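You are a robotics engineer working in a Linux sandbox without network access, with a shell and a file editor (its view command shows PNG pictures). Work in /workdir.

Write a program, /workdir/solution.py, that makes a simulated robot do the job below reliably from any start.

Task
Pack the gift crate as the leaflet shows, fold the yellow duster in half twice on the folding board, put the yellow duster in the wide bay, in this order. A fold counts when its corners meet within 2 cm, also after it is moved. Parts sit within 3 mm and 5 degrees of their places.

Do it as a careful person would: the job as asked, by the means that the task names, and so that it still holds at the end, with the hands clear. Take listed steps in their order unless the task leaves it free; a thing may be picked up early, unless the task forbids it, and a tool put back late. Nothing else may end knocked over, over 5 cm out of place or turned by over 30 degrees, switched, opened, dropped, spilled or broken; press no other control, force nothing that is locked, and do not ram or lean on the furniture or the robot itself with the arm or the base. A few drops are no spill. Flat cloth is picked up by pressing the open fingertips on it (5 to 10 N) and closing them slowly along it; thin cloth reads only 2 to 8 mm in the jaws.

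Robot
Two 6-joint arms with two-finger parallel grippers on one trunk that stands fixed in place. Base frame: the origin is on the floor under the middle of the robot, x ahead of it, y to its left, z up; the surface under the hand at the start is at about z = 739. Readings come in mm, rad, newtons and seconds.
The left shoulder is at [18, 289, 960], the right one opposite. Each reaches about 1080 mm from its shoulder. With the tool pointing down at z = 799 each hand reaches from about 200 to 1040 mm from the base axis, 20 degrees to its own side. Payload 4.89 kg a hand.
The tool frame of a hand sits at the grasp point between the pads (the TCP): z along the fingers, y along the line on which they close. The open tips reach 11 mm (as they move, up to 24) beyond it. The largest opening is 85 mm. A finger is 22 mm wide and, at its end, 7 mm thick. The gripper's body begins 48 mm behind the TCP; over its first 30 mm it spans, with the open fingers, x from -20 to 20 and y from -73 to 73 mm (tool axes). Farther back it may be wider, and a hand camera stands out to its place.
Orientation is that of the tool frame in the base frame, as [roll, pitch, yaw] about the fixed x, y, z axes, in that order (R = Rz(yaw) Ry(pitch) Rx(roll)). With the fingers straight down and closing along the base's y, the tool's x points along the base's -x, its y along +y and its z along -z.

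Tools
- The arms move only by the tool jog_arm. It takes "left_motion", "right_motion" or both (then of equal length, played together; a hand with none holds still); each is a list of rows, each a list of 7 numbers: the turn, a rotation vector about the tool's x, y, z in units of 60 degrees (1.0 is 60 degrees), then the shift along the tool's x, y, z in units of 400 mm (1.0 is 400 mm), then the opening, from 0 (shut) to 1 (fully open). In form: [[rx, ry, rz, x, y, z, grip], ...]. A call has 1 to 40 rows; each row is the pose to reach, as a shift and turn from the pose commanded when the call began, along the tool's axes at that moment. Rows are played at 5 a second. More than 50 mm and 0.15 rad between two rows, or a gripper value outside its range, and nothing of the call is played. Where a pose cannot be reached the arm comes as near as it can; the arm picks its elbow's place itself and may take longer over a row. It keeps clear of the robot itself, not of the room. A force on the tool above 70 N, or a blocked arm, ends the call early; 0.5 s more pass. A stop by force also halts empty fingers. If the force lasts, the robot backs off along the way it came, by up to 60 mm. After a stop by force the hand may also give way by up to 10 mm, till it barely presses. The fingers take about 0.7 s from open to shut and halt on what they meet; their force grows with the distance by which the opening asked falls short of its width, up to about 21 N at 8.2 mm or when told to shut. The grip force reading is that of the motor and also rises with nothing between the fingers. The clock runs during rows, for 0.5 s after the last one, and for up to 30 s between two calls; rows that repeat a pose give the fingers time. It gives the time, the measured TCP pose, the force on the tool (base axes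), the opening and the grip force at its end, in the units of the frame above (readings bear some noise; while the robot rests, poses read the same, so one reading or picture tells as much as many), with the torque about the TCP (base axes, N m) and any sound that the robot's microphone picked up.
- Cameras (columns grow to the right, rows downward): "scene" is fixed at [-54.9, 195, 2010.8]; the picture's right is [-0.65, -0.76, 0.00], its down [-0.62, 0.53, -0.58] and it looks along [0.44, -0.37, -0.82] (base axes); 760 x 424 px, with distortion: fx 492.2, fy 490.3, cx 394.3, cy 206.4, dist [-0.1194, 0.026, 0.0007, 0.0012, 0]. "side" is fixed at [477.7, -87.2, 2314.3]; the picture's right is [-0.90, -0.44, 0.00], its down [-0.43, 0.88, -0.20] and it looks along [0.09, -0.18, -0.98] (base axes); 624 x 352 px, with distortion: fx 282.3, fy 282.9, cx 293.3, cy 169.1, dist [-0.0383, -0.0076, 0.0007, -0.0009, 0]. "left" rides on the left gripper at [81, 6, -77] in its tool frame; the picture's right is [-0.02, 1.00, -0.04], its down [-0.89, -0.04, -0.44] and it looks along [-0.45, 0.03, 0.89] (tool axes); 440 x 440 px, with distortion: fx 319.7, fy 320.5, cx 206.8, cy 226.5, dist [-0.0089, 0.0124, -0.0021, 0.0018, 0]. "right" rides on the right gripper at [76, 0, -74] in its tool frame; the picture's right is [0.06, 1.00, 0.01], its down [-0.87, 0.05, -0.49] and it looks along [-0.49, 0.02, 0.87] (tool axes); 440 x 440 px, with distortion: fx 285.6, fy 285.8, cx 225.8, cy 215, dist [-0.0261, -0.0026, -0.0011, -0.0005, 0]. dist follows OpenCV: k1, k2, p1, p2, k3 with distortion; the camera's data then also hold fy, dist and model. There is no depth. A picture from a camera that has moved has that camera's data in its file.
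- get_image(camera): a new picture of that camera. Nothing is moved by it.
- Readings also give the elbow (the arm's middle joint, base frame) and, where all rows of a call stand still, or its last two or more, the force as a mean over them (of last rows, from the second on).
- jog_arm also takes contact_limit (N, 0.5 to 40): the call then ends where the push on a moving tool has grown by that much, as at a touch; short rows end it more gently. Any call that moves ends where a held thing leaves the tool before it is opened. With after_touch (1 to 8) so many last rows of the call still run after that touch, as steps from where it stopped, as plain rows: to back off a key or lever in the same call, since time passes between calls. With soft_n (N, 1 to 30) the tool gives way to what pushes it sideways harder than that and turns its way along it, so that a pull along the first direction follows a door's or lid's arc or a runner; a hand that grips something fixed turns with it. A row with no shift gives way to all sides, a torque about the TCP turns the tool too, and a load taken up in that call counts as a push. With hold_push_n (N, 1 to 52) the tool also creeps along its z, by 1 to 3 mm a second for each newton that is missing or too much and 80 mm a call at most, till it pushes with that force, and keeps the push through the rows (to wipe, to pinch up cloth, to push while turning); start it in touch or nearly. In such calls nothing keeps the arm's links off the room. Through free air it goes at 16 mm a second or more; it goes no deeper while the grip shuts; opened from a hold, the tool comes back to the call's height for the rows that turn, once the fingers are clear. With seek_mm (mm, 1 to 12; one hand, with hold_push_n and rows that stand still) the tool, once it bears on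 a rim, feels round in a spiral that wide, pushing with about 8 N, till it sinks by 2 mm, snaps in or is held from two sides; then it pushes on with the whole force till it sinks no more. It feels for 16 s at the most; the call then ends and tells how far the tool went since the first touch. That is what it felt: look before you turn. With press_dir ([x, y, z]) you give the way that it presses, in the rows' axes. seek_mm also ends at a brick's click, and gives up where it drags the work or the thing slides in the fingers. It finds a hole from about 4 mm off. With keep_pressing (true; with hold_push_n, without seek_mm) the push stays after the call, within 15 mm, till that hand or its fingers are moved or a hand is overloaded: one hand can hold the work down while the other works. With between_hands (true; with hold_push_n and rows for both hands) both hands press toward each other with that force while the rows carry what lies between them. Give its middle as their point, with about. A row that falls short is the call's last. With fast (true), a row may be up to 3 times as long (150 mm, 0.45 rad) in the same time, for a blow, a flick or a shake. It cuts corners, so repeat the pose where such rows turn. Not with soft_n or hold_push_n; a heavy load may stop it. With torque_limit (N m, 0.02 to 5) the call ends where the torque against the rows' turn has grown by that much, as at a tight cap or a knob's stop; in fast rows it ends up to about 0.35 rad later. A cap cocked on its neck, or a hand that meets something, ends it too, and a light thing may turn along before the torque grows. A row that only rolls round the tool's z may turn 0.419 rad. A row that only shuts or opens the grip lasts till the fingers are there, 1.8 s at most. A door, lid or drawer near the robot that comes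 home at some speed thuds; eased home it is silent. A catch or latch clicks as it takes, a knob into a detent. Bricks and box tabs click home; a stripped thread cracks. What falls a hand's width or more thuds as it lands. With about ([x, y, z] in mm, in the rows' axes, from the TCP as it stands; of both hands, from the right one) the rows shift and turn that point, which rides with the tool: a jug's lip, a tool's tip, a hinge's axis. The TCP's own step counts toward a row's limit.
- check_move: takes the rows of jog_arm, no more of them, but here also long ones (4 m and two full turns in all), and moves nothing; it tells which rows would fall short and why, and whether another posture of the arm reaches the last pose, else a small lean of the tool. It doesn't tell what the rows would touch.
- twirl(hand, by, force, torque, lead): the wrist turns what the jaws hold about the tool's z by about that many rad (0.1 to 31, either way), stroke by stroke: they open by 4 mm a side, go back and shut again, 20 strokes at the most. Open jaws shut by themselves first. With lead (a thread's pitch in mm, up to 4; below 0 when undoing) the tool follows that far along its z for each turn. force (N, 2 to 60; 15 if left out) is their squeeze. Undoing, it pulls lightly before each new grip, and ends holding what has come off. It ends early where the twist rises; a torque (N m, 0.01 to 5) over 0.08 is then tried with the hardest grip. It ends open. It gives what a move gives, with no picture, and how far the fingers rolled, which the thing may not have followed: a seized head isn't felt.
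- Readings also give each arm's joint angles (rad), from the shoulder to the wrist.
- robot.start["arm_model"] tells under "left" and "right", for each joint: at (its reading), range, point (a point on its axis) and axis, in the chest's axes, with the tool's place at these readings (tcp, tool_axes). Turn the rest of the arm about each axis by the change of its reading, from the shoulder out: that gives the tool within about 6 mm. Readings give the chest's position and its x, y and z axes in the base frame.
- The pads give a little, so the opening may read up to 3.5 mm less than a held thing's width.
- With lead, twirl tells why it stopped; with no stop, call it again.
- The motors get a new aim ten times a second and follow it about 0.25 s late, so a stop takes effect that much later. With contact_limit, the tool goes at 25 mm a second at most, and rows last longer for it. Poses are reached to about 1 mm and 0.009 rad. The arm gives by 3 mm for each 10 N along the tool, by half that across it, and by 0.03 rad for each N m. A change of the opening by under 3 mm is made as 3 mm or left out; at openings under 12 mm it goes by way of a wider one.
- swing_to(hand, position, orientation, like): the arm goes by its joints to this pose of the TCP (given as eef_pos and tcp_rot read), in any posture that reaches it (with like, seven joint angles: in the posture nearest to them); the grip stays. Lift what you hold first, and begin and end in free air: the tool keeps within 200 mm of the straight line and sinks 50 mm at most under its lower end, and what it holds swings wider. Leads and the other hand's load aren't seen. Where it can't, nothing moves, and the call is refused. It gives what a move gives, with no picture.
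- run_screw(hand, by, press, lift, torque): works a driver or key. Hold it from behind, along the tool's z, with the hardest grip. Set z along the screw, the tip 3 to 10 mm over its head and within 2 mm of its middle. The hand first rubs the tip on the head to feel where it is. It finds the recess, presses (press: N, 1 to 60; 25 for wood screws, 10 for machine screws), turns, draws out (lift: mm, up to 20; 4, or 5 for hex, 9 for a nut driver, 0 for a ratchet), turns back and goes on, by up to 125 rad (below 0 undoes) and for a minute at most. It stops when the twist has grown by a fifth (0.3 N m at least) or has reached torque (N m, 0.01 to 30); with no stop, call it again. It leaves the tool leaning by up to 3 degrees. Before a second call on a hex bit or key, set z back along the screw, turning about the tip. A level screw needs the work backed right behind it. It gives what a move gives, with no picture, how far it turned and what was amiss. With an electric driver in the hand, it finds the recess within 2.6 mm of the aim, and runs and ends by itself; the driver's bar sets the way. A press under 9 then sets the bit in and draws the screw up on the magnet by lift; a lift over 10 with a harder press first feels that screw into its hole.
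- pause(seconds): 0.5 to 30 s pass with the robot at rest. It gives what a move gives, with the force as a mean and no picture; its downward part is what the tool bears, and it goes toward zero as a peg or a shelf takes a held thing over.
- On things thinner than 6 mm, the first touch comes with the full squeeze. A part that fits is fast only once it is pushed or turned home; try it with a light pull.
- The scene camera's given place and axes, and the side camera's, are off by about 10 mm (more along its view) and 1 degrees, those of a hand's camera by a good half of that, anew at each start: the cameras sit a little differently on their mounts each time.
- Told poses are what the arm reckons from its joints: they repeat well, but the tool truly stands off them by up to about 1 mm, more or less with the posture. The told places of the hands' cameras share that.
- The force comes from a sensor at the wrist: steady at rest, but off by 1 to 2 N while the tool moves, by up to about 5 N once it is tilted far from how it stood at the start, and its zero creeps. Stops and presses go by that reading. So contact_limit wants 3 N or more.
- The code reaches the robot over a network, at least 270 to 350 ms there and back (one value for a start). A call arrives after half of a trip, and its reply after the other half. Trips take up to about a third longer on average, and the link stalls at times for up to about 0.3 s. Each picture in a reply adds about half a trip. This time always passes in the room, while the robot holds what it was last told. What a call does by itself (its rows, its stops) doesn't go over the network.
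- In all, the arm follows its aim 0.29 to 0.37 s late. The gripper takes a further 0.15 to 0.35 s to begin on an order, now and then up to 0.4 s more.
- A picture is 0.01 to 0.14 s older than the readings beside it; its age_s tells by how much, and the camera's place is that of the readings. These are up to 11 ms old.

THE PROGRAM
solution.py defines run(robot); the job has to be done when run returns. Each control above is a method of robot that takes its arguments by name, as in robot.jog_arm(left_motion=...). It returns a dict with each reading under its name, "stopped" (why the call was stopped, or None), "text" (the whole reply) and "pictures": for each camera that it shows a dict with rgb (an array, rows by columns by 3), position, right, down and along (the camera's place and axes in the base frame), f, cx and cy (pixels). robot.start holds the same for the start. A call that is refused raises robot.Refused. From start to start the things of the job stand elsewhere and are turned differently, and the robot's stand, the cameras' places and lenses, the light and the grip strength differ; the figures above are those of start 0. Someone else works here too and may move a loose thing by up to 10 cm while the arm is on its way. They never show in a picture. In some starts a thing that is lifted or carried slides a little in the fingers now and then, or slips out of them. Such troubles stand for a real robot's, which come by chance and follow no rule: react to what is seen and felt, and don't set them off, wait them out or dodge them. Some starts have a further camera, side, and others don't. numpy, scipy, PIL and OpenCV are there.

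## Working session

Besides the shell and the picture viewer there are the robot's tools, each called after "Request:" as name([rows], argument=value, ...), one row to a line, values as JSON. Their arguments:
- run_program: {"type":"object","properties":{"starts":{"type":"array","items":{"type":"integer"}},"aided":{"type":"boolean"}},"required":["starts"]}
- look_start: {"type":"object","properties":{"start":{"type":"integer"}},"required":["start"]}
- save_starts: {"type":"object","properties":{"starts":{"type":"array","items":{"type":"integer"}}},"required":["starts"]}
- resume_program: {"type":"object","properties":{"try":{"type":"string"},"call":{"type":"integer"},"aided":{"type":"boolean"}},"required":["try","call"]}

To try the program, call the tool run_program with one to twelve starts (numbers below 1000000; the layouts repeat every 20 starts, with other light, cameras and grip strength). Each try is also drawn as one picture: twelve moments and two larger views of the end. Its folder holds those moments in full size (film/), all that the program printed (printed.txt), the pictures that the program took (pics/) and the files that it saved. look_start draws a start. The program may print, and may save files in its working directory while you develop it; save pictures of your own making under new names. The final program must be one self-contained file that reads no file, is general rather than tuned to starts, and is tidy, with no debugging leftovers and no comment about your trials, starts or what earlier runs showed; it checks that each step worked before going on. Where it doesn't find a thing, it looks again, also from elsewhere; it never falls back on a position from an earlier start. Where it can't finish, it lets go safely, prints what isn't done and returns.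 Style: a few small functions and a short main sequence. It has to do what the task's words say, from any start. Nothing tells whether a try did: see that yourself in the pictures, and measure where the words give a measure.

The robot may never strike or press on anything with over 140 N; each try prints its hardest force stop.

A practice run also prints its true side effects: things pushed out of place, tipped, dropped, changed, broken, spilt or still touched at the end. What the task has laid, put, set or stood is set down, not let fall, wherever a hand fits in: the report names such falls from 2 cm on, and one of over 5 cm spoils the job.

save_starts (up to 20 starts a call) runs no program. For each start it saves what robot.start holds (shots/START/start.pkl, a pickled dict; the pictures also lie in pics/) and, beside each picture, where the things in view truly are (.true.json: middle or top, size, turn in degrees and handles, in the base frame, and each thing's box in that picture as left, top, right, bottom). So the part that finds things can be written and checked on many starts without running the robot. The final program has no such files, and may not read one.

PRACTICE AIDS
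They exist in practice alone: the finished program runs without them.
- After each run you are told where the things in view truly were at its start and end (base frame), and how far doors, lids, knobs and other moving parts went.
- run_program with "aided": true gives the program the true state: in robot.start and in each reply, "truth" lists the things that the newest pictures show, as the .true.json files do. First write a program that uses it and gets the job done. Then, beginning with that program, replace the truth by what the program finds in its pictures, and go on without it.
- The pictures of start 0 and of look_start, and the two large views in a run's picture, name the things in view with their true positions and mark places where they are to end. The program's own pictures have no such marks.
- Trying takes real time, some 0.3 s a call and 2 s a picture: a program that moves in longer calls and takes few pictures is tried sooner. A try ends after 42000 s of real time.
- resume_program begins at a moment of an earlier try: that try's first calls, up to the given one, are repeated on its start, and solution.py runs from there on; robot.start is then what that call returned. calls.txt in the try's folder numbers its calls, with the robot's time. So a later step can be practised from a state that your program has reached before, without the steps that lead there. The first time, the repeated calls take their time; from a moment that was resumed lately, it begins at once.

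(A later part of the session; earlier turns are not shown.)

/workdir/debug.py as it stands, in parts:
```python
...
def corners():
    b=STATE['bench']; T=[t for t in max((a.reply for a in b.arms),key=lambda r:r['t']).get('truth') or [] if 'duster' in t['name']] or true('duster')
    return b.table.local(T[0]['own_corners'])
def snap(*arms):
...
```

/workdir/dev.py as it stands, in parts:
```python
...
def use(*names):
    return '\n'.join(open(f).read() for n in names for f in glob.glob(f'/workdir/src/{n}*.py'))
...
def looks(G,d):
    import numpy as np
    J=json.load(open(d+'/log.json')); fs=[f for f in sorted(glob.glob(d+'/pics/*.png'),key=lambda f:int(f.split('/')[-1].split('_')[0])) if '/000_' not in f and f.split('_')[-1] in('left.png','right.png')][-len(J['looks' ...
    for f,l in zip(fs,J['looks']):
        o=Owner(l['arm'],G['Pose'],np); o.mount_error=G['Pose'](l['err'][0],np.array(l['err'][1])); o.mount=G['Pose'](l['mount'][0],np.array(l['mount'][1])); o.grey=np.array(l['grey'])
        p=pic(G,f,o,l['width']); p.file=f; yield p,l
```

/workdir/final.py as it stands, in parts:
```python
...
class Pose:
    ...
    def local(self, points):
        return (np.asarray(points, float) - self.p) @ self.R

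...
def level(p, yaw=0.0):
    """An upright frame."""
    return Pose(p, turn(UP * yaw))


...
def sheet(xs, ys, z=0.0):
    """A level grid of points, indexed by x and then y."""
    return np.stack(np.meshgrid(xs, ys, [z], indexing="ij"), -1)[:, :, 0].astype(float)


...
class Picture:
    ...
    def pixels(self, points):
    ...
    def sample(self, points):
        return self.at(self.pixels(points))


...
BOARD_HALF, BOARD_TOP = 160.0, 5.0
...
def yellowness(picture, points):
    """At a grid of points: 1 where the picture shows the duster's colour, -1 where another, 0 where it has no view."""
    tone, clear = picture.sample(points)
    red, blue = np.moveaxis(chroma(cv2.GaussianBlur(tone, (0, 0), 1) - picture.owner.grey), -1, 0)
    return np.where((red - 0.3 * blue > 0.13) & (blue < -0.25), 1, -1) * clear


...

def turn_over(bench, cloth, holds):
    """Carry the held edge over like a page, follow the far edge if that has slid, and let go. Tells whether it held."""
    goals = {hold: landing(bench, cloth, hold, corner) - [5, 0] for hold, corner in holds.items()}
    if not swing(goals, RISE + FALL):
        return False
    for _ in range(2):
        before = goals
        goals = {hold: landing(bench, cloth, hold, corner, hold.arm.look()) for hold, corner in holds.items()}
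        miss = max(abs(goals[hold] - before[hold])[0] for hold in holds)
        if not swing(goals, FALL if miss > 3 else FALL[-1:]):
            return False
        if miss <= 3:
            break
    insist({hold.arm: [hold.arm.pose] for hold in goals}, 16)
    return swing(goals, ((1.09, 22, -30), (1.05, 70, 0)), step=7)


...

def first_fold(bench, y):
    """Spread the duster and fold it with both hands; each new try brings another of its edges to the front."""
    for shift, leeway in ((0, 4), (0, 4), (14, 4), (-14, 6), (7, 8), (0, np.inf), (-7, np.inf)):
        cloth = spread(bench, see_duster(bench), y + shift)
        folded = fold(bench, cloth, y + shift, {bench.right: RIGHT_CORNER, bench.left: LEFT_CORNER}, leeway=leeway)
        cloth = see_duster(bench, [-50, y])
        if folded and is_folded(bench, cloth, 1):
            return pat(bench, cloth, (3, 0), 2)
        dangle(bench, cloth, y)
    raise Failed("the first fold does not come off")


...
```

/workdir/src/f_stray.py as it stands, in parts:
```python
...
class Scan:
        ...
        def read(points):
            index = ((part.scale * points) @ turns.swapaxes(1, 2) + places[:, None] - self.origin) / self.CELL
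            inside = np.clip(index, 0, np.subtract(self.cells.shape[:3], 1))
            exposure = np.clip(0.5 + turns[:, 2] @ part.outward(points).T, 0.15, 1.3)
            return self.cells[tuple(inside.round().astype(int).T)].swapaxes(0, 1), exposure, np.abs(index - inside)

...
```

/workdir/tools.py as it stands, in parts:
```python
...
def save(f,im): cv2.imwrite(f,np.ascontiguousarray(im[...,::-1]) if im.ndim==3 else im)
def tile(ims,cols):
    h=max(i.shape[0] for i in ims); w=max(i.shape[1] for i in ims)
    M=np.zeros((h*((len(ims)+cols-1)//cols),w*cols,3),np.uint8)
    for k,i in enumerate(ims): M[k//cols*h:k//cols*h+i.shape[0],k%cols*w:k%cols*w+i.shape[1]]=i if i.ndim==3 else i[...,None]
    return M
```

```bash
cd /workdir; cat > t_hv.py <<'E'
from dev import *
exec(use('a_','b_','c_','d_','g_'))
ims=[]
for s in sys.argv[2:]:
    d=glob.glob(f'runs/{s}')[0]; L=list(looks(globals(),d))
    p,l=[x for x in L if x[1]['arm']==sys.argv[1] and 'turn_over' in x[1]['by'] and 'first_fold' in x[1]['by']][-1]
    c=np.array([t for t in l['truth'] if 'duster' in t['name']][0]['own_corners']); im=p.rgb.copy()
    for q in p.pixels(c): cv2.circle(im,tuple(map(int,q)),3,(255,0,0),-1)
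    cv2.putText(im,s[-4:],(2,16),0,.6,(0,255,255),2); ims.append(cv2.resize(im,None,fx=.75,fy=.75))
save('v/a.png',tile(ims,4))
E
python3 t_hv.py left 097_start1031 097_start1035 097_start1044 097_start1032 097_start1038 097_start1039 090_start1001 083_start176
```

```text
(no output)
```

View /workdir/v/a.png

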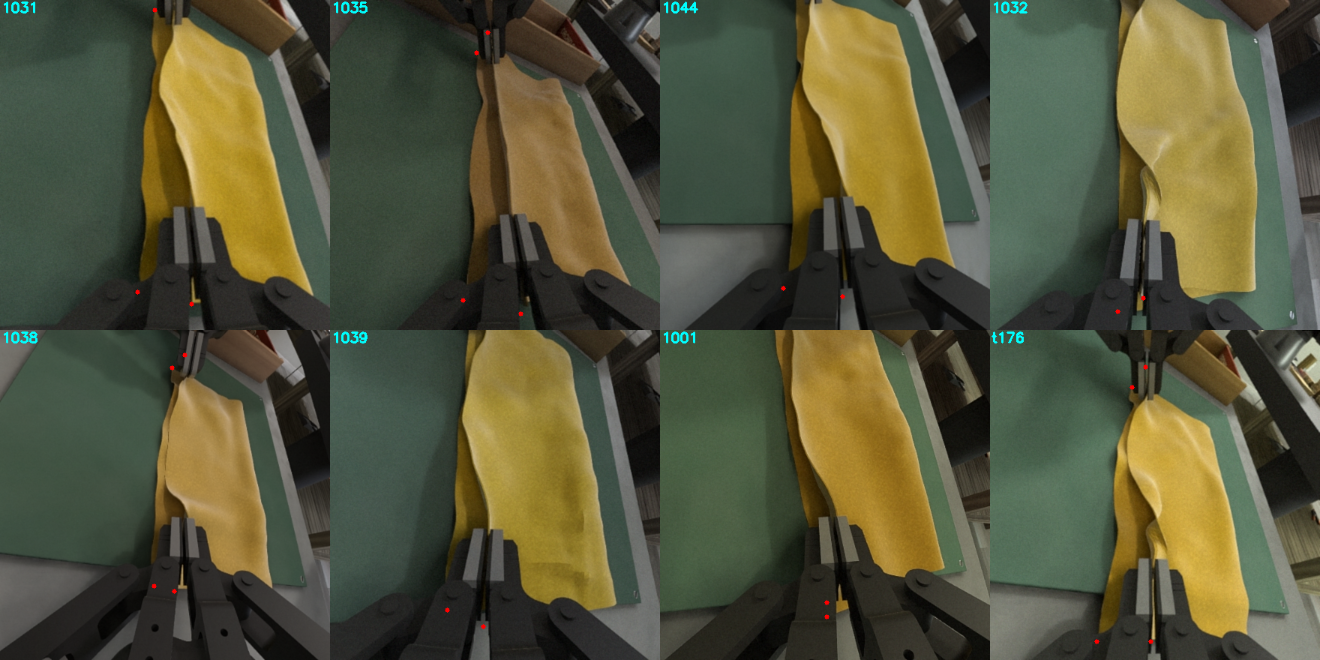

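```bash
cd /workdir && cat > t_b2.py <<'E'
import sys,glob,re,ast,numpy as np
def C(l): return np.array(ast.literal_eval(l[l.rindex('[['):]))
R=[]
for r in sys.argv[1:]:
  for d in sorted(glob.glob(f'runs/{r}_start*')):
    L=open(d+'/notes.txt').read().split('\n')
    i1=[i for i,l in enumerate(L) if 'FOLD1' in l]
    if not i1: continue
    M=L[:i1[0]]; g=lambda w,k=-1:[l for l in M if w in l][k]
    o=g(' over '); ov=np.array(o[o.index('[')+1:o.index(']')].split(),float)
    c0=C(o); c1=C(L[i1[0]]); far=sorted(np.argsort(-c0[:,0])[:2],key=lambda k:c0[k,1]); near=sorted(np.argsort(c0[:,0])[:2],key=lambda k:c0[k,1])
    A=[ast.literal_eval(l[l.index('['):]) for l in M[M.index(o):] if ' AIM ' in l]
    if not A: continue
    h=C(g(' p 1 ')); w=ast.literal_eval('['+g(' p 1 ').split('[')[1])
    dr=[A[-1][k][1][0]-5-A[0][k][0][0] for k in (0,1)]
    yank=np.linalg.norm((C(g(' took '))-c0)[far,:2],axis=1).max()
    R.append([int(r),int(d.split('start')[1]),*dr,*(c1-c0)[far,0],*(c1[near]-c1[far])[:,0],*ov,max(w),yank,(c0[far]-c0[near])[:,1].mean(),*(c1[near]-c1[far])[:,1]])
R=np.array(R); np.set_printoptions(precision=2,suppress=True,linewidth=200)
def reg(name,y,*X):
    X=np.column_stack([*X,np.ones(len(y))]); k=np.linalg.lstsq(X,y,rcond=None)[0]; print(name,len(y),'sd %.1f -> %.1f'%(y.std(),(y-X@k).std()),k)
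reg('far R',R[:,4]-R[:,2],R[:,2],R[:,3]); reg('far L',R[:,5]-R[:,3],R[:,2],R[:,3])
G=R[(R[:,10]<2)&(R[:,11]<7)]
for n,k in(('xR',6),('xL',7),('yR',13),('yL',14)):
    reg(n+' ~dR,dL',G[:,k],G[:,2],G[:,3]); reg(n+' ~dy',G[:,k],G[:,12]); reg(n+' ~dR,dL,dy,oR,oL',G[:,k],G[:,2],G[:,3],G[:,12],G[:,8],G[:,9])
E
python3 t_b2.py 081 083 090 097
```

```text
far R 43 sd 4.1 -> 2.9 [ 0.63 -0.61  6.5 ]
far L 43 sd 5.7 -> 3.7 [-0.97  0.85  4.94]
xR ~dR,dL 37 sd 6.1 -> 5.4 [-1.01  0.04 -1.47]
xR ~dy 37 sd 6.1 -> 5.3 [0.29 1.3 ]
xR ~dR,dL,dy,oR,oL 37 sd 6.1 -> 4.7 [-0.55  0.06  0.33  0.49 -0.19 -5.78]
xL ~dR,dL 37 sd 7.9 -> 7.7 [ 0.43 -0.29 -1.5 ]
xL ~dy 37 sd 7.9 -> 7.4 [-0.27 -2.26]
xL ~dR,dL,dy,oR,oL 37 sd 7.9 -> 6.7 [-0.27 -0.39 -0.48 -0.71  0.4   2.53]
yR ~dR,dL 37 sd 3.3 -> 3.0 [-0.1   0.42  0.64]
yR ~dy 37 sd 3.3 -> 3.3 [-0.02 -0.45]
yR ~dR,dL,dy,oR,oL 37 sd 3.3 -> 2.4 [-0.36  0.34 -0.19 -0.43  0.23  3.85]
yL ~dR,dL 37 sd 5.3 -> 5.2 [ 0.06  0.27 -0.05]
yL ~dy 37 sd 5.3 -> 5.2 [-0.09 -1.23]
yL ~dR,dL,dy,oR,oL 37 sd 5.3 -> 5.1 [-0.27  0.22 -0.19 -0.09  0.18 -2.6 ]
```

```bash
cd /workdir && cat > t_j.py <<'E'
from dev import *
exec(use('a_','b_','c_','d_','g_'))
def flows(table,P,x0,x1):
    points=table(sheet(np.arange(-170,60),np.arange(-160,200),BOARD_TOP+3))
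    sh=[np.uint8(np.exp(p.sample(points)[0][...,0])-11.5) for p in P]
    x=table.local(points)[...,0]; seen=np.all([yellowness(p,points)>0 for p in P],0)&(x>x0)&(x<x1)
    b,f=(cv2.DISOpticalFlow_create(2).calc(sh[1],s,None)[seen] for s in sh[::2])
    return '%5d b%3d%3d f%3d%3d'%(seen.sum(),*np.median(b,0)[::-1].round(),*np.median(f,0)[::-1].round()) if seen.any() else 'none'.ljust(21)
def triples(r):
  for d in sorted(glob.glob(f'runs/{r}_start*')):
    L=[x for x in looks(globals(),d) if 'take_edge' in x[1]['by'] and 'first_fold' in x[1]['by']]
    for i in range(0,len(L),3):
        t=L[i][1]['table']; T=level(t[:3],t[3]); c=[T.local([t for t in l['truth'] if 'duster' in t['name']][0]['own_corners']) for p,l in L[i:i+3]]
        far=np.argsort(-c[0][:,0])[:2]; yield d[-4:]+L[i][1]['arm'][0],T,[p for p,l in L[i:i+3]],(c[2]-c[1])[far,:2].round().astype(int).ravel()
if __name__=='__main__':
  for n,T,P,tr in triples('097'): print(n,'%3d'*4%tuple(tr),'|',flows(T,P,-150,-80),'|',flows(T,P,-80,40))
E
python3 t_j.py
```

```text
1031r   0  0  0  0 |  7841 b -2  1 f -1 -1 | 13580 b -3  1 f  0 -1
1031l  -3  2 -1  1 |  9954 b -3  2 f -2  0 | 23479 b -4  2 f -2  1
1031r   0  0  1 -2 |  7551 b -2  0 f  0 -2 | 11753 b -3  0 f  0 -2
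1031l   0  0  0  0 | 11443 b -2  2 f  2 -2 | 20846 b -3  2 f  3 -1
1032r   2  0  0  0 | 12004 b -1 -1 f  0 -2 | 21244 b -2  0 f  1 -1
1032l   0  0 -6  6 | 12262 b -2  1 f  2 -2 | 23020 b -2  1 f  2  1
1035r  -5 -5 -2 -4 | 13808 b -2  0 f -3 -2 | 30827 b -2  0 f -3 -4
1035r   0  0  0  0 | 11427 b -3  0 f -1  0 | 19801 b -5  0 f  1 -1
1035r   0  0  0 -1 | 13662 b -1  0 f -2 -1 | 29895 b -2  0 f  0 -1
1035l  -1  0 -1  1 |  4738 b -2  1 f -1  1 | 11836 b -4  2 f -4  3
1035r   0  0  1  0 | 11447 b -2  0 f  2 -1 | 17705 b -3  0 f  3 -1
1035l   0  1  0  0 |  7580 b -4  3 f -1  1 |  6074 b -4  3 f  1  0
1038r   0  0  0  0 |  8774 b -2 -1 f  1  0 | 13369 b -3 -1 f  1  0
1038l   0  0  0  0 |  4706 b -1  1 f  2 -1 |  7981 b -2  1 f  3 -2
1039r   0 -1 -1  0 | 15662 b -2  0 f  1  1 | 32225 b -3  0 f  2  0
1039l   0  0  0  0 | 13770 b -2  1 f  3 -2 | 24039 b -4  1 f  5 -2
1042r   0  0  0  0 |  8753 b  3  2 f  2  1 |  3800 b  4  3 f  3  0
1042r  -1 -1  1 -1 |  8526 b -2  0 f -3 -1 |  3699 b -2  0 f  0 -2
1042r  -5 -4 -1 -3 |  7272 b -1  0 f -5 -3 |  3462 b -1  0 f -4 -3
1042r   0  0  0  0 |  8714 b -1  0 f -2  0 |  3465 b -2  0 f -1 -1
1042l  -1  1 -2  1 |  5409 b -3  2 f  1 -2 |  3739 b -1  1 f  3 -1
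1044r  -1 -6  0  0 | 10065 b -2  0 f -3 -3 | 22098 b -3  0 f -2 -5
1044r   0  0  0  0 | 10006 b -1  1 f  1  0 | 21764 b -1  0 f  2  0
1044l   0  0  0  0 | 14188 b -2  1 f  1 -1 | 25894 b -3  1 f  4 -1
1045r   0  0  0  0 | 13864 b -1 -1 f -2 -1 | 16859 b -2  0 f  0 -1
1045l   0  0  0  0 | 11565 b -2  1 f  4 -3 | 16411 b -3  1 f  7 -4
```

```bash
cd /workdir && ls && cat src/g_clothsee.py src/h_cloth.py
```

```text
base.py
cal
csum.py
csum.sh
debug.py
dev.py
e1.py
ed.py
ex1.py
ex10.py
ex11.py
ex12.py
ex13.py
ex14.py
ex15.py
ex16.py
ex17.py
ex18.py
ex19.py
ex2.py
ex20.py
ex21.py
ex22.py
ex23.py
ex24.py
ex25.py
ex26.py
ex27.py
ex28.py
ex29.py
ex3.py
ex30.py
ex31.py
ex32.py
ex33.py
ex34.py
ex35.py
ex36.py
ex37.py
ex4.py
ex5.py
ex6.py
ex7.py
ex8.py
ex9.py
exlib.py
final.py
last.sh
mk.sh
mont.py
names.py
old2_h_cloth.py
old3_h_cloth.py
old4_h_cloth.py
old5_h_cloth.py
old6_fold.py
old6_pinch.py
old7_fold.py
old8_fold.py
old9_fold.py
old_g.py
old_h_cloth.py
par.sh
pics
psum.py
rsum.py
runs
shots
solution.py
src
src_073
start0
strip.py
summ.py
t_b.py
t_b2.py
t_bases.py
t_bias.py
t_body.py
t_by.py
t_c.py
t_cal.py
t_cloth.py
t_col.py
t_cr.py
t_cr2.py
t_crop.py
t_cy.py
t_d6.py
t_dec.py
t_dec2.py
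t_dec3.py
t_dec4.py
t_dec5.py
t_dr.py
t_dy.py
t_e2.py
t_e3.py
t_e4.py
t_e5.py
t_e6.py
t_e7.py
t_ear.py
t_edge.py
t_ev.py
t_f1.py
t_f2.py
t_f3.py
t_face.py
t_fall.py
t_find.py
t_fitb.py
t_fl.py
t_flat.py
t_front.py
t_g.py
t_hand.py
t_heaps.py
t_hue.py
t_hv.py
t_j.py
t_j2.py
t_k2.py
t_last.py
t_lay.py
t_ld.py
t_len.py
t_len2.py
t_m.py
t_m2.py
t_o.py
t_ov.py
t_pick.py
t_pin.py
t_plan.py
t_pot.py
t_q.py
t_quick.py
t_r.py
t_rack.py
t_reach.py
t_sb.py
t_scan.py
t_sel.py
t_side.py
t_sl.py
t_slip.py
t_snap.py
t_sq.py
t_stock.py
t_t73.py
t_tb.py
t_tb2.py
t_tk.py
t_tr.py
t_true.py
t_up.py
t_up2.py
t_v1.py
t_vol.py
t_w2.py
t_x.py
t_y.py
t_z.py
tools.py
v


# ---------------------------------------------------------------- seeing the duster

DUSTER = 262.0  # about the length of its sides
FIRM_HALF = BOARD_HALF - 13  # a fingertip chatters on the board's very edge


def toward(degrees):
    return heading(degrees * DEG)[:2]


def table_front(picture, table):
    """The x of the table's front edge: the first line on the way out from the board."""
    xs = np.arange(-175, -250, -0.5)
    tone, clear = picture.sample(table(sheet(xs, np.arange(-150, 200))))
    step = np.median(np.abs(np.gradient(cv2.blur(tone, (15, 1)), axis=0)).sum(-1) * clear, axis=1)
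    first = (step > 0.3 * step.max()).argmax()
    return xs[first + step[first:first + 8].argmax()]


def yellowness(picture, points):
    """At a grid of points: 1 where the picture shows the duster's colour, -1 where another, 0 where it has no view."""
    tone, clear = picture.sample(points)
    red, blue = np.moveaxis(chroma(cv2.GaussianBlur(tone, (0, 0), 1) - picture.owner.grey), -1, 0)
    return np.where((red - 0.3 * blue > 0.13) & (blue < -0.25), 1, -1) * clear


def jolt(pictures, table):
    """How far the cloth has jumped before the last of three pictures that the hand took at even steps."""
    points = table(sheet(np.arange(-150, 40), np.arange(-160, 200), BOARD_TOP + 3))
    shades = [np.uint8(np.exp(picture.sample(points)[0][..., 0]) - 11.5) for picture in pictures]
    seen = np.all([yellowness(picture, points) > 0 for picture in pictures], 0)
    back, forth = (cv2.DISOpticalFlow_create(2).calc(shades[1], shade, None)[seen] for shade in shades[::2])
    return np.linalg.norm(np.median(back + forth, 0)) if seen.any() else 0


class Cloth:
    """The duster's outline from above, in table axes, with the tightest box round it and its corners."""

    def __init__(self, picture, table, hidden=()):
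        points = sheet(np.arange(-280, 280), np.arange(-260, 340), BOARD_TOP + 3)
        yellow = yellowness(picture, table(points)) > 0
        for box in hidden:
            yellow &= ~box.hides(table(points), picture.pose.p)
        labels, count = ndimage.label(ndimage.binary_opening(yellow, iterations=2))
        on_board = np.abs(points[..., :2]).max(-1) < BOARD_HALF
        sizes = ndimage.sum(on_board, labels, np.arange(1, count + 1))
        if not count or sizes.max() < 1000:
            raise Failed("the duster is not to be seen on the folding board")
        self.mask = ndimage.binary_fill_holes(labels == 1 + sizes.argmax())
        self.points, self.depth = points[..., :2], ndimage.distance_transform_edt(self.mask)
        self.area, self.centre = self.mask.sum(), self.points[self.mask].mean(0)
        trace = max(cv2.findContours(np.uint8(self.mask), cv2.RETR_EXTERNAL, cv2.CHAIN_APPROX_NONE)[0], key=len)
        self.outline = ndimage.gaussian_filter1d(self.points[trace[:, 0, 1], trace[:, 0, 0]], 2, axis=0, mode="wrap")
        middle, size, angle = cv2.minAreaRect(np.float32(self.outline))
        self.middle, self.yaw = np.array(middle), 10 + wrap(angle - 10, 90)
        self.size = np.roll(size, round((angle - self.yaw) / 90))
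        self.corners = np.array([self.tip(self.yaw + angle) for angle in (45, 135, 225, 315)])
        self.sides = np.linalg.norm(self.corners - np.roll(self.corners, -1, 0), axis=1)
        self.bulge = self.area / max(cv2.contourArea(np.float32(self.corners)), 1)

    def tip(self, direction):
        """The point that juts out most that way."""
        jut = self.outline - (np.roll(self.outline, 20, 0) + np.roll(self.outline, -20, 0)) / 2
        return self.outline[((self.outline + 1.5 * jut) @ toward(direction)).argmax()]

    def along_edge(self, corner, distance, direction):
        """Of the outline's points at this distance from a corner, the one that lies farthest that way."""
        miss = np.abs(np.linalg.norm(self.outline - corner, axis=1) - distance)
        return self.outline[(self.outline @ toward(direction) - 20 * miss).argmax()]

    def extent(self, place, direction):
        """How far the outline lies out that way, on the line through the place."""
        aside = np.abs((self.outline - place) @ toward(direction + 90))
        return (self.outline[aside < aside.min() + 5] @ toward(direction)).max()

    def length(self):
        """The median length of its threads along the yaw."""
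        lanes = np.unique(self.points[self.mask] @ toward(self.yaw + 90) // 4, return_counts=True)[1]
        return np.median(lanes) / 4

    def far_corner(self, side):
        """Where the far edge meets the left one (side 1) or the right one (-1); the tip itself may be curled."""
        tip = self.corners[0 if side > 0 else 3]
        flank = side * self.extent(tip - [15, 0], 90 * side)
        return np.array([self.extent(tip - [0, 15 * side], 0), (tip[1] + flank) / 2])

    def drift(self, picture, table, side):
        """How far along x a new picture shows the far edge to have shifted on that side."""
        ys, shifts = self.far_corner(side)[1] - side * np.arange(20, 110), np.arange(-30, 31)
        edge = [[self.extent([0, y], 0), y, BOARD_TOP + 2] for y in ys]
        seen = yellowness(picture, table(sheet(shifts, [0]) + edge))
        return shifts[np.cumsum(seen[:, seen.all(0)][:, :30].sum(1) - 0.1 * np.sign(shifts)).argmax()]

    def foothold(self, target, yaw=0, bite=0, margin=9):
        """The place nearest to the target where both fingertips stand well on the cloth and on the board."""
        firm = (self.depth >= margin) & (np.abs(self.points).max(-1) < FIRM_HALF)
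        finger = np.round(toward(yaw + 90) * bite / 2).astype(int)
        places = self.points[firm & np.roll(firm, finger, (0, 1)) & np.roll(firm, -finger, (0, 1))]
        if not len(places):
            raise Failed("the duster offers the fingertips no place on the board")
        return places[np.linalg.norm(places - target, axis=1).argmin()]

    def midline(self, direction):
        """The ends of the line that halves the cloth and runs about that way; in a strip it is the long one."""
        middles = (self.corners + np.roll(self.corners, -1, 0)) / 2
        lines = middles - np.roll(middles, 2, 0)
        lengths = np.linalg.norm(lines, axis=1)
        first = (unit(lines) @ toward(direction) * (lengths > 0.7 * lengths.max())).argmax()
        return middles[first], middles[first - 2]


# ---------------------------------------------------------------- handling cloth

def see_duster(bench, place=(0, 0)):
    bench.park(bench.right)
    bench.left.move(bench.left.pose, opening=FULL_OPENING)
    return Cloth(bench.view(bench.left, [*place, 0], 400, 0, 0), bench.table, [bench.crate.bulk()])


def over_board(bench, place, height=0, yaw=0):
    """An upright frame this high over the folding board; the place and the yaw, in degrees, are in table axes."""
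    return bench.table @ level([*place, BOARD_TOP + height], yaw * DEG)


def fingertips(pitch):
    """The tool's pose with its shut fingertips standing on the origin, tipped forward by so many degrees."""
    pose = tool([0, 0, 0], 0, pitch * DEG)
    return pose + -pose.R @ [np.clip(pitch / 2, -8, 8), 0, tip_reach(0)]


def steady_pitch(bench, places):
    """An upright hand chatters when it presses close to its own shoulder, so there it leans away from it."""
    farthest = np.linalg.norm(np.array(places) - bench.table.local(bench.left.base)[:2], axis=1).max()
    return np.interp(farthest, [680, 870], [-33, 0])


def tip_load(arm):
    """The upward force on the fingertips, and by how much the one on the tool's +y side bears more than the other."""
    torque = arm.torque - np.cross(arm.pose.R[:, 2] * tip_reach(arm.opening), arm.force)
    return np.array([arm.force[2], torque @ np.cross(arm.pose.R[:, 1], UP) / (arm.opening / 2 + 4)])


def press(grips, push):
    """Set the fingertips down and load them evenly, to about this many newtons a hand."""
    move({arm: [pose + 8 * UP] * 4 for arm, pose in grips.items()}, step=20)
    free = {arm: tip_load(arm) for arm in grips}
    goals = {arm: pose + UP * (tip_reach(arm.opening) - tip_reach(0) + 1 - 0.25 * push) for arm, pose in grips.items()}
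    for _ in range(8):
        move({arm: [pose] * 4 for arm, pose in goals.items()}, step=5)
        lack = {arm: ([push, 0] + free[arm] - tip_load(arm)) * [1, arm.opening > 20] for arm in grips}
        if all((np.abs(v) < [1.5 + 0.12 * push, 1 + 0.15 * push]).all() for v in lack.values()):
            break
        for arm, (force, lean) in lack.items():
            tip = arm.pose([0, 0, tip_reach(arm.opening)])
            roll = turn(np.cross(arm.pose.R[:, 1], UP) * np.clip(-0.022 * lean / push, -0.03, 0.03))
            goals[arm] = Pose(tip, roll) @ (arm.pose + -tip) + -UP * np.clip(0.33 * force, -4, 5)
    note("  load", _, *[(tip_load(arm) - free[arm]).round() for arm in grips])


def insist(goals, opening=None, step=12):
    """A move that goes on when a fold of the cloth drops off the fingers."""
    for _ in range(3):
        stopped = move(goals, opening, step)
        if not stopped or "left the tool" not in stopped:
            return


def approach(bench, arm, pose, opening):
    way = bench.route(arm, arm.pose, pose, 115 if bench.parked(arm) else 30)
    if way is None or arm.move(*way, opening=opening, step=BRISK + 0.01):
        raise Failed(f"the {arm.name} hand does not get to the duster")


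def within_reach(arm, pose):
    """The pose, leant about its fingertips toward the arm's shoulder or away from it, as far as is needed."""
    tip = pose([0, 0, tip_reach(0)])
    axis = unit(np.cross(tip - arm.base, UP)) * np.sign(np.linalg.norm(tip - arm.base) - 600)
    for angle in np.arange(0, 56) * DEG:
        leant = Pose(tip, turn(axis * angle)) @ (pose + -tip)
        if arm.reaches(leant) and arm.posture(leant)[1] > 200:
            return leant
    raise Failed(f"the work lies out of the {arm.name} hand's reach")


# ---------------------------------------------------------------- spreading the duster

def slide(bench, stages, opening, push):
    """Press the left fingertips on the cloth and slide it through stages of place and yaw."""
    arm, hand = bench.left, fingertips(steady_pitch(bench, [place for place, _ in stages]))
    start, *way = (over_board(bench, place, 0, yaw) @ hand for place, yaw in stages)
    approach(bench, arm, start + 38 * UP, opening)
    press({arm: start}, push)
    sunk = arm.pose.p - start.p
    for pose in way:
        insist({arm: [pose + sunk]})
    insist({arm: [arm.pose + 40 * UP]}, step=20)
    return see_duster(bench, np.multiply(stages[-1][0], [0.45, 0.35]) - [25, 0])


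def pull(bench, cloth, place, *way, twist=0):
    """Draw the cloth along a way by a place on its edge; press further in if it does not follow."""
    yaws = np.linspace(-twist / 2, twist / 2, 1 + len(way))
    for margin in (12, 20, 28):
        start, before = cloth.foothold(place, margin=margin), cloth
        cloth = slide(bench, list(zip((start, *way), yaws)), 0, 6)
        if np.linalg.norm(cloth.centre - before.centre) > 0.15 * np.linalg.norm(way[-1] - start) - 10:
            break
    return cloth


def draw_out(bench, cloth):
    """Pull the heap by its left side toward the front, so that this edge trails out straight."""
    near_half = cloth.outline[cloth.outline[:, 0] < cloth.centre[0] + 10]
    cloth = pull(bench, cloth, near_half[(near_half @ toward(92)).argmax()], [-FIRM_HALF, 135])
    return pull(bench, cloth, cloth.along_edge(cloth.tip(135), 70, 60), [-FIRM_HALF, 140])


def quarter_turn(bench, cloth):
    """Bring the left edge round to the far side and pull it straight."""
    cloth = pull(bench, cloth, cloth.along_edge(cloth.tip(135), 175, 70), [100, 120], [135, 60], [125, -70])
    return pull(bench, cloth, cloth.tip(70), [125, 138])


def dangle(bench, cloth, y):
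    """Hold the far side and pay the rest out over the table's edge, where it falls open; then draw it back."""
    corner = cloth.tip(50)
    along = unit(cloth.along_edge(corner, 170, -20) - corner)
    yaw = bearing(along) / DEG + 90
    place = cloth.foothold(corner + 132 * along - 48 * toward(yaw), yaw, 88)
    return slide(bench, [(place, yaw), ([0, y], 0), ([-FIRM_HALF, y], -2), ([-60, y], -2), ([45, y], 0)], 80, 14)


def is_flat(cloth):
    """Whether all its sides are at full length; the near one is wavy where it hangs over the board's edge."""
    return (cloth.sides + [0, 10, 0, 0]).min() > 0.935 * max(*cloth.sides, DUSTER) and cloth.bulge < 1.09


def spread(bench, cloth, y):
    if cloth.area < 45000:
        cloth = draw_out(bench, cloth)
    for turned in (True, False, True, False, True, True, False):
        cloth = dangle(bench, quarter_turn(bench, cloth) if turned else cloth, np.clip(y, 5, 35))
        note("ROUND", *gaps())
        if is_flat(cloth):
            break
    return dangle(bench, cloth, y) if abs(cloth.centre[1] - y) > 22 else cloth
```

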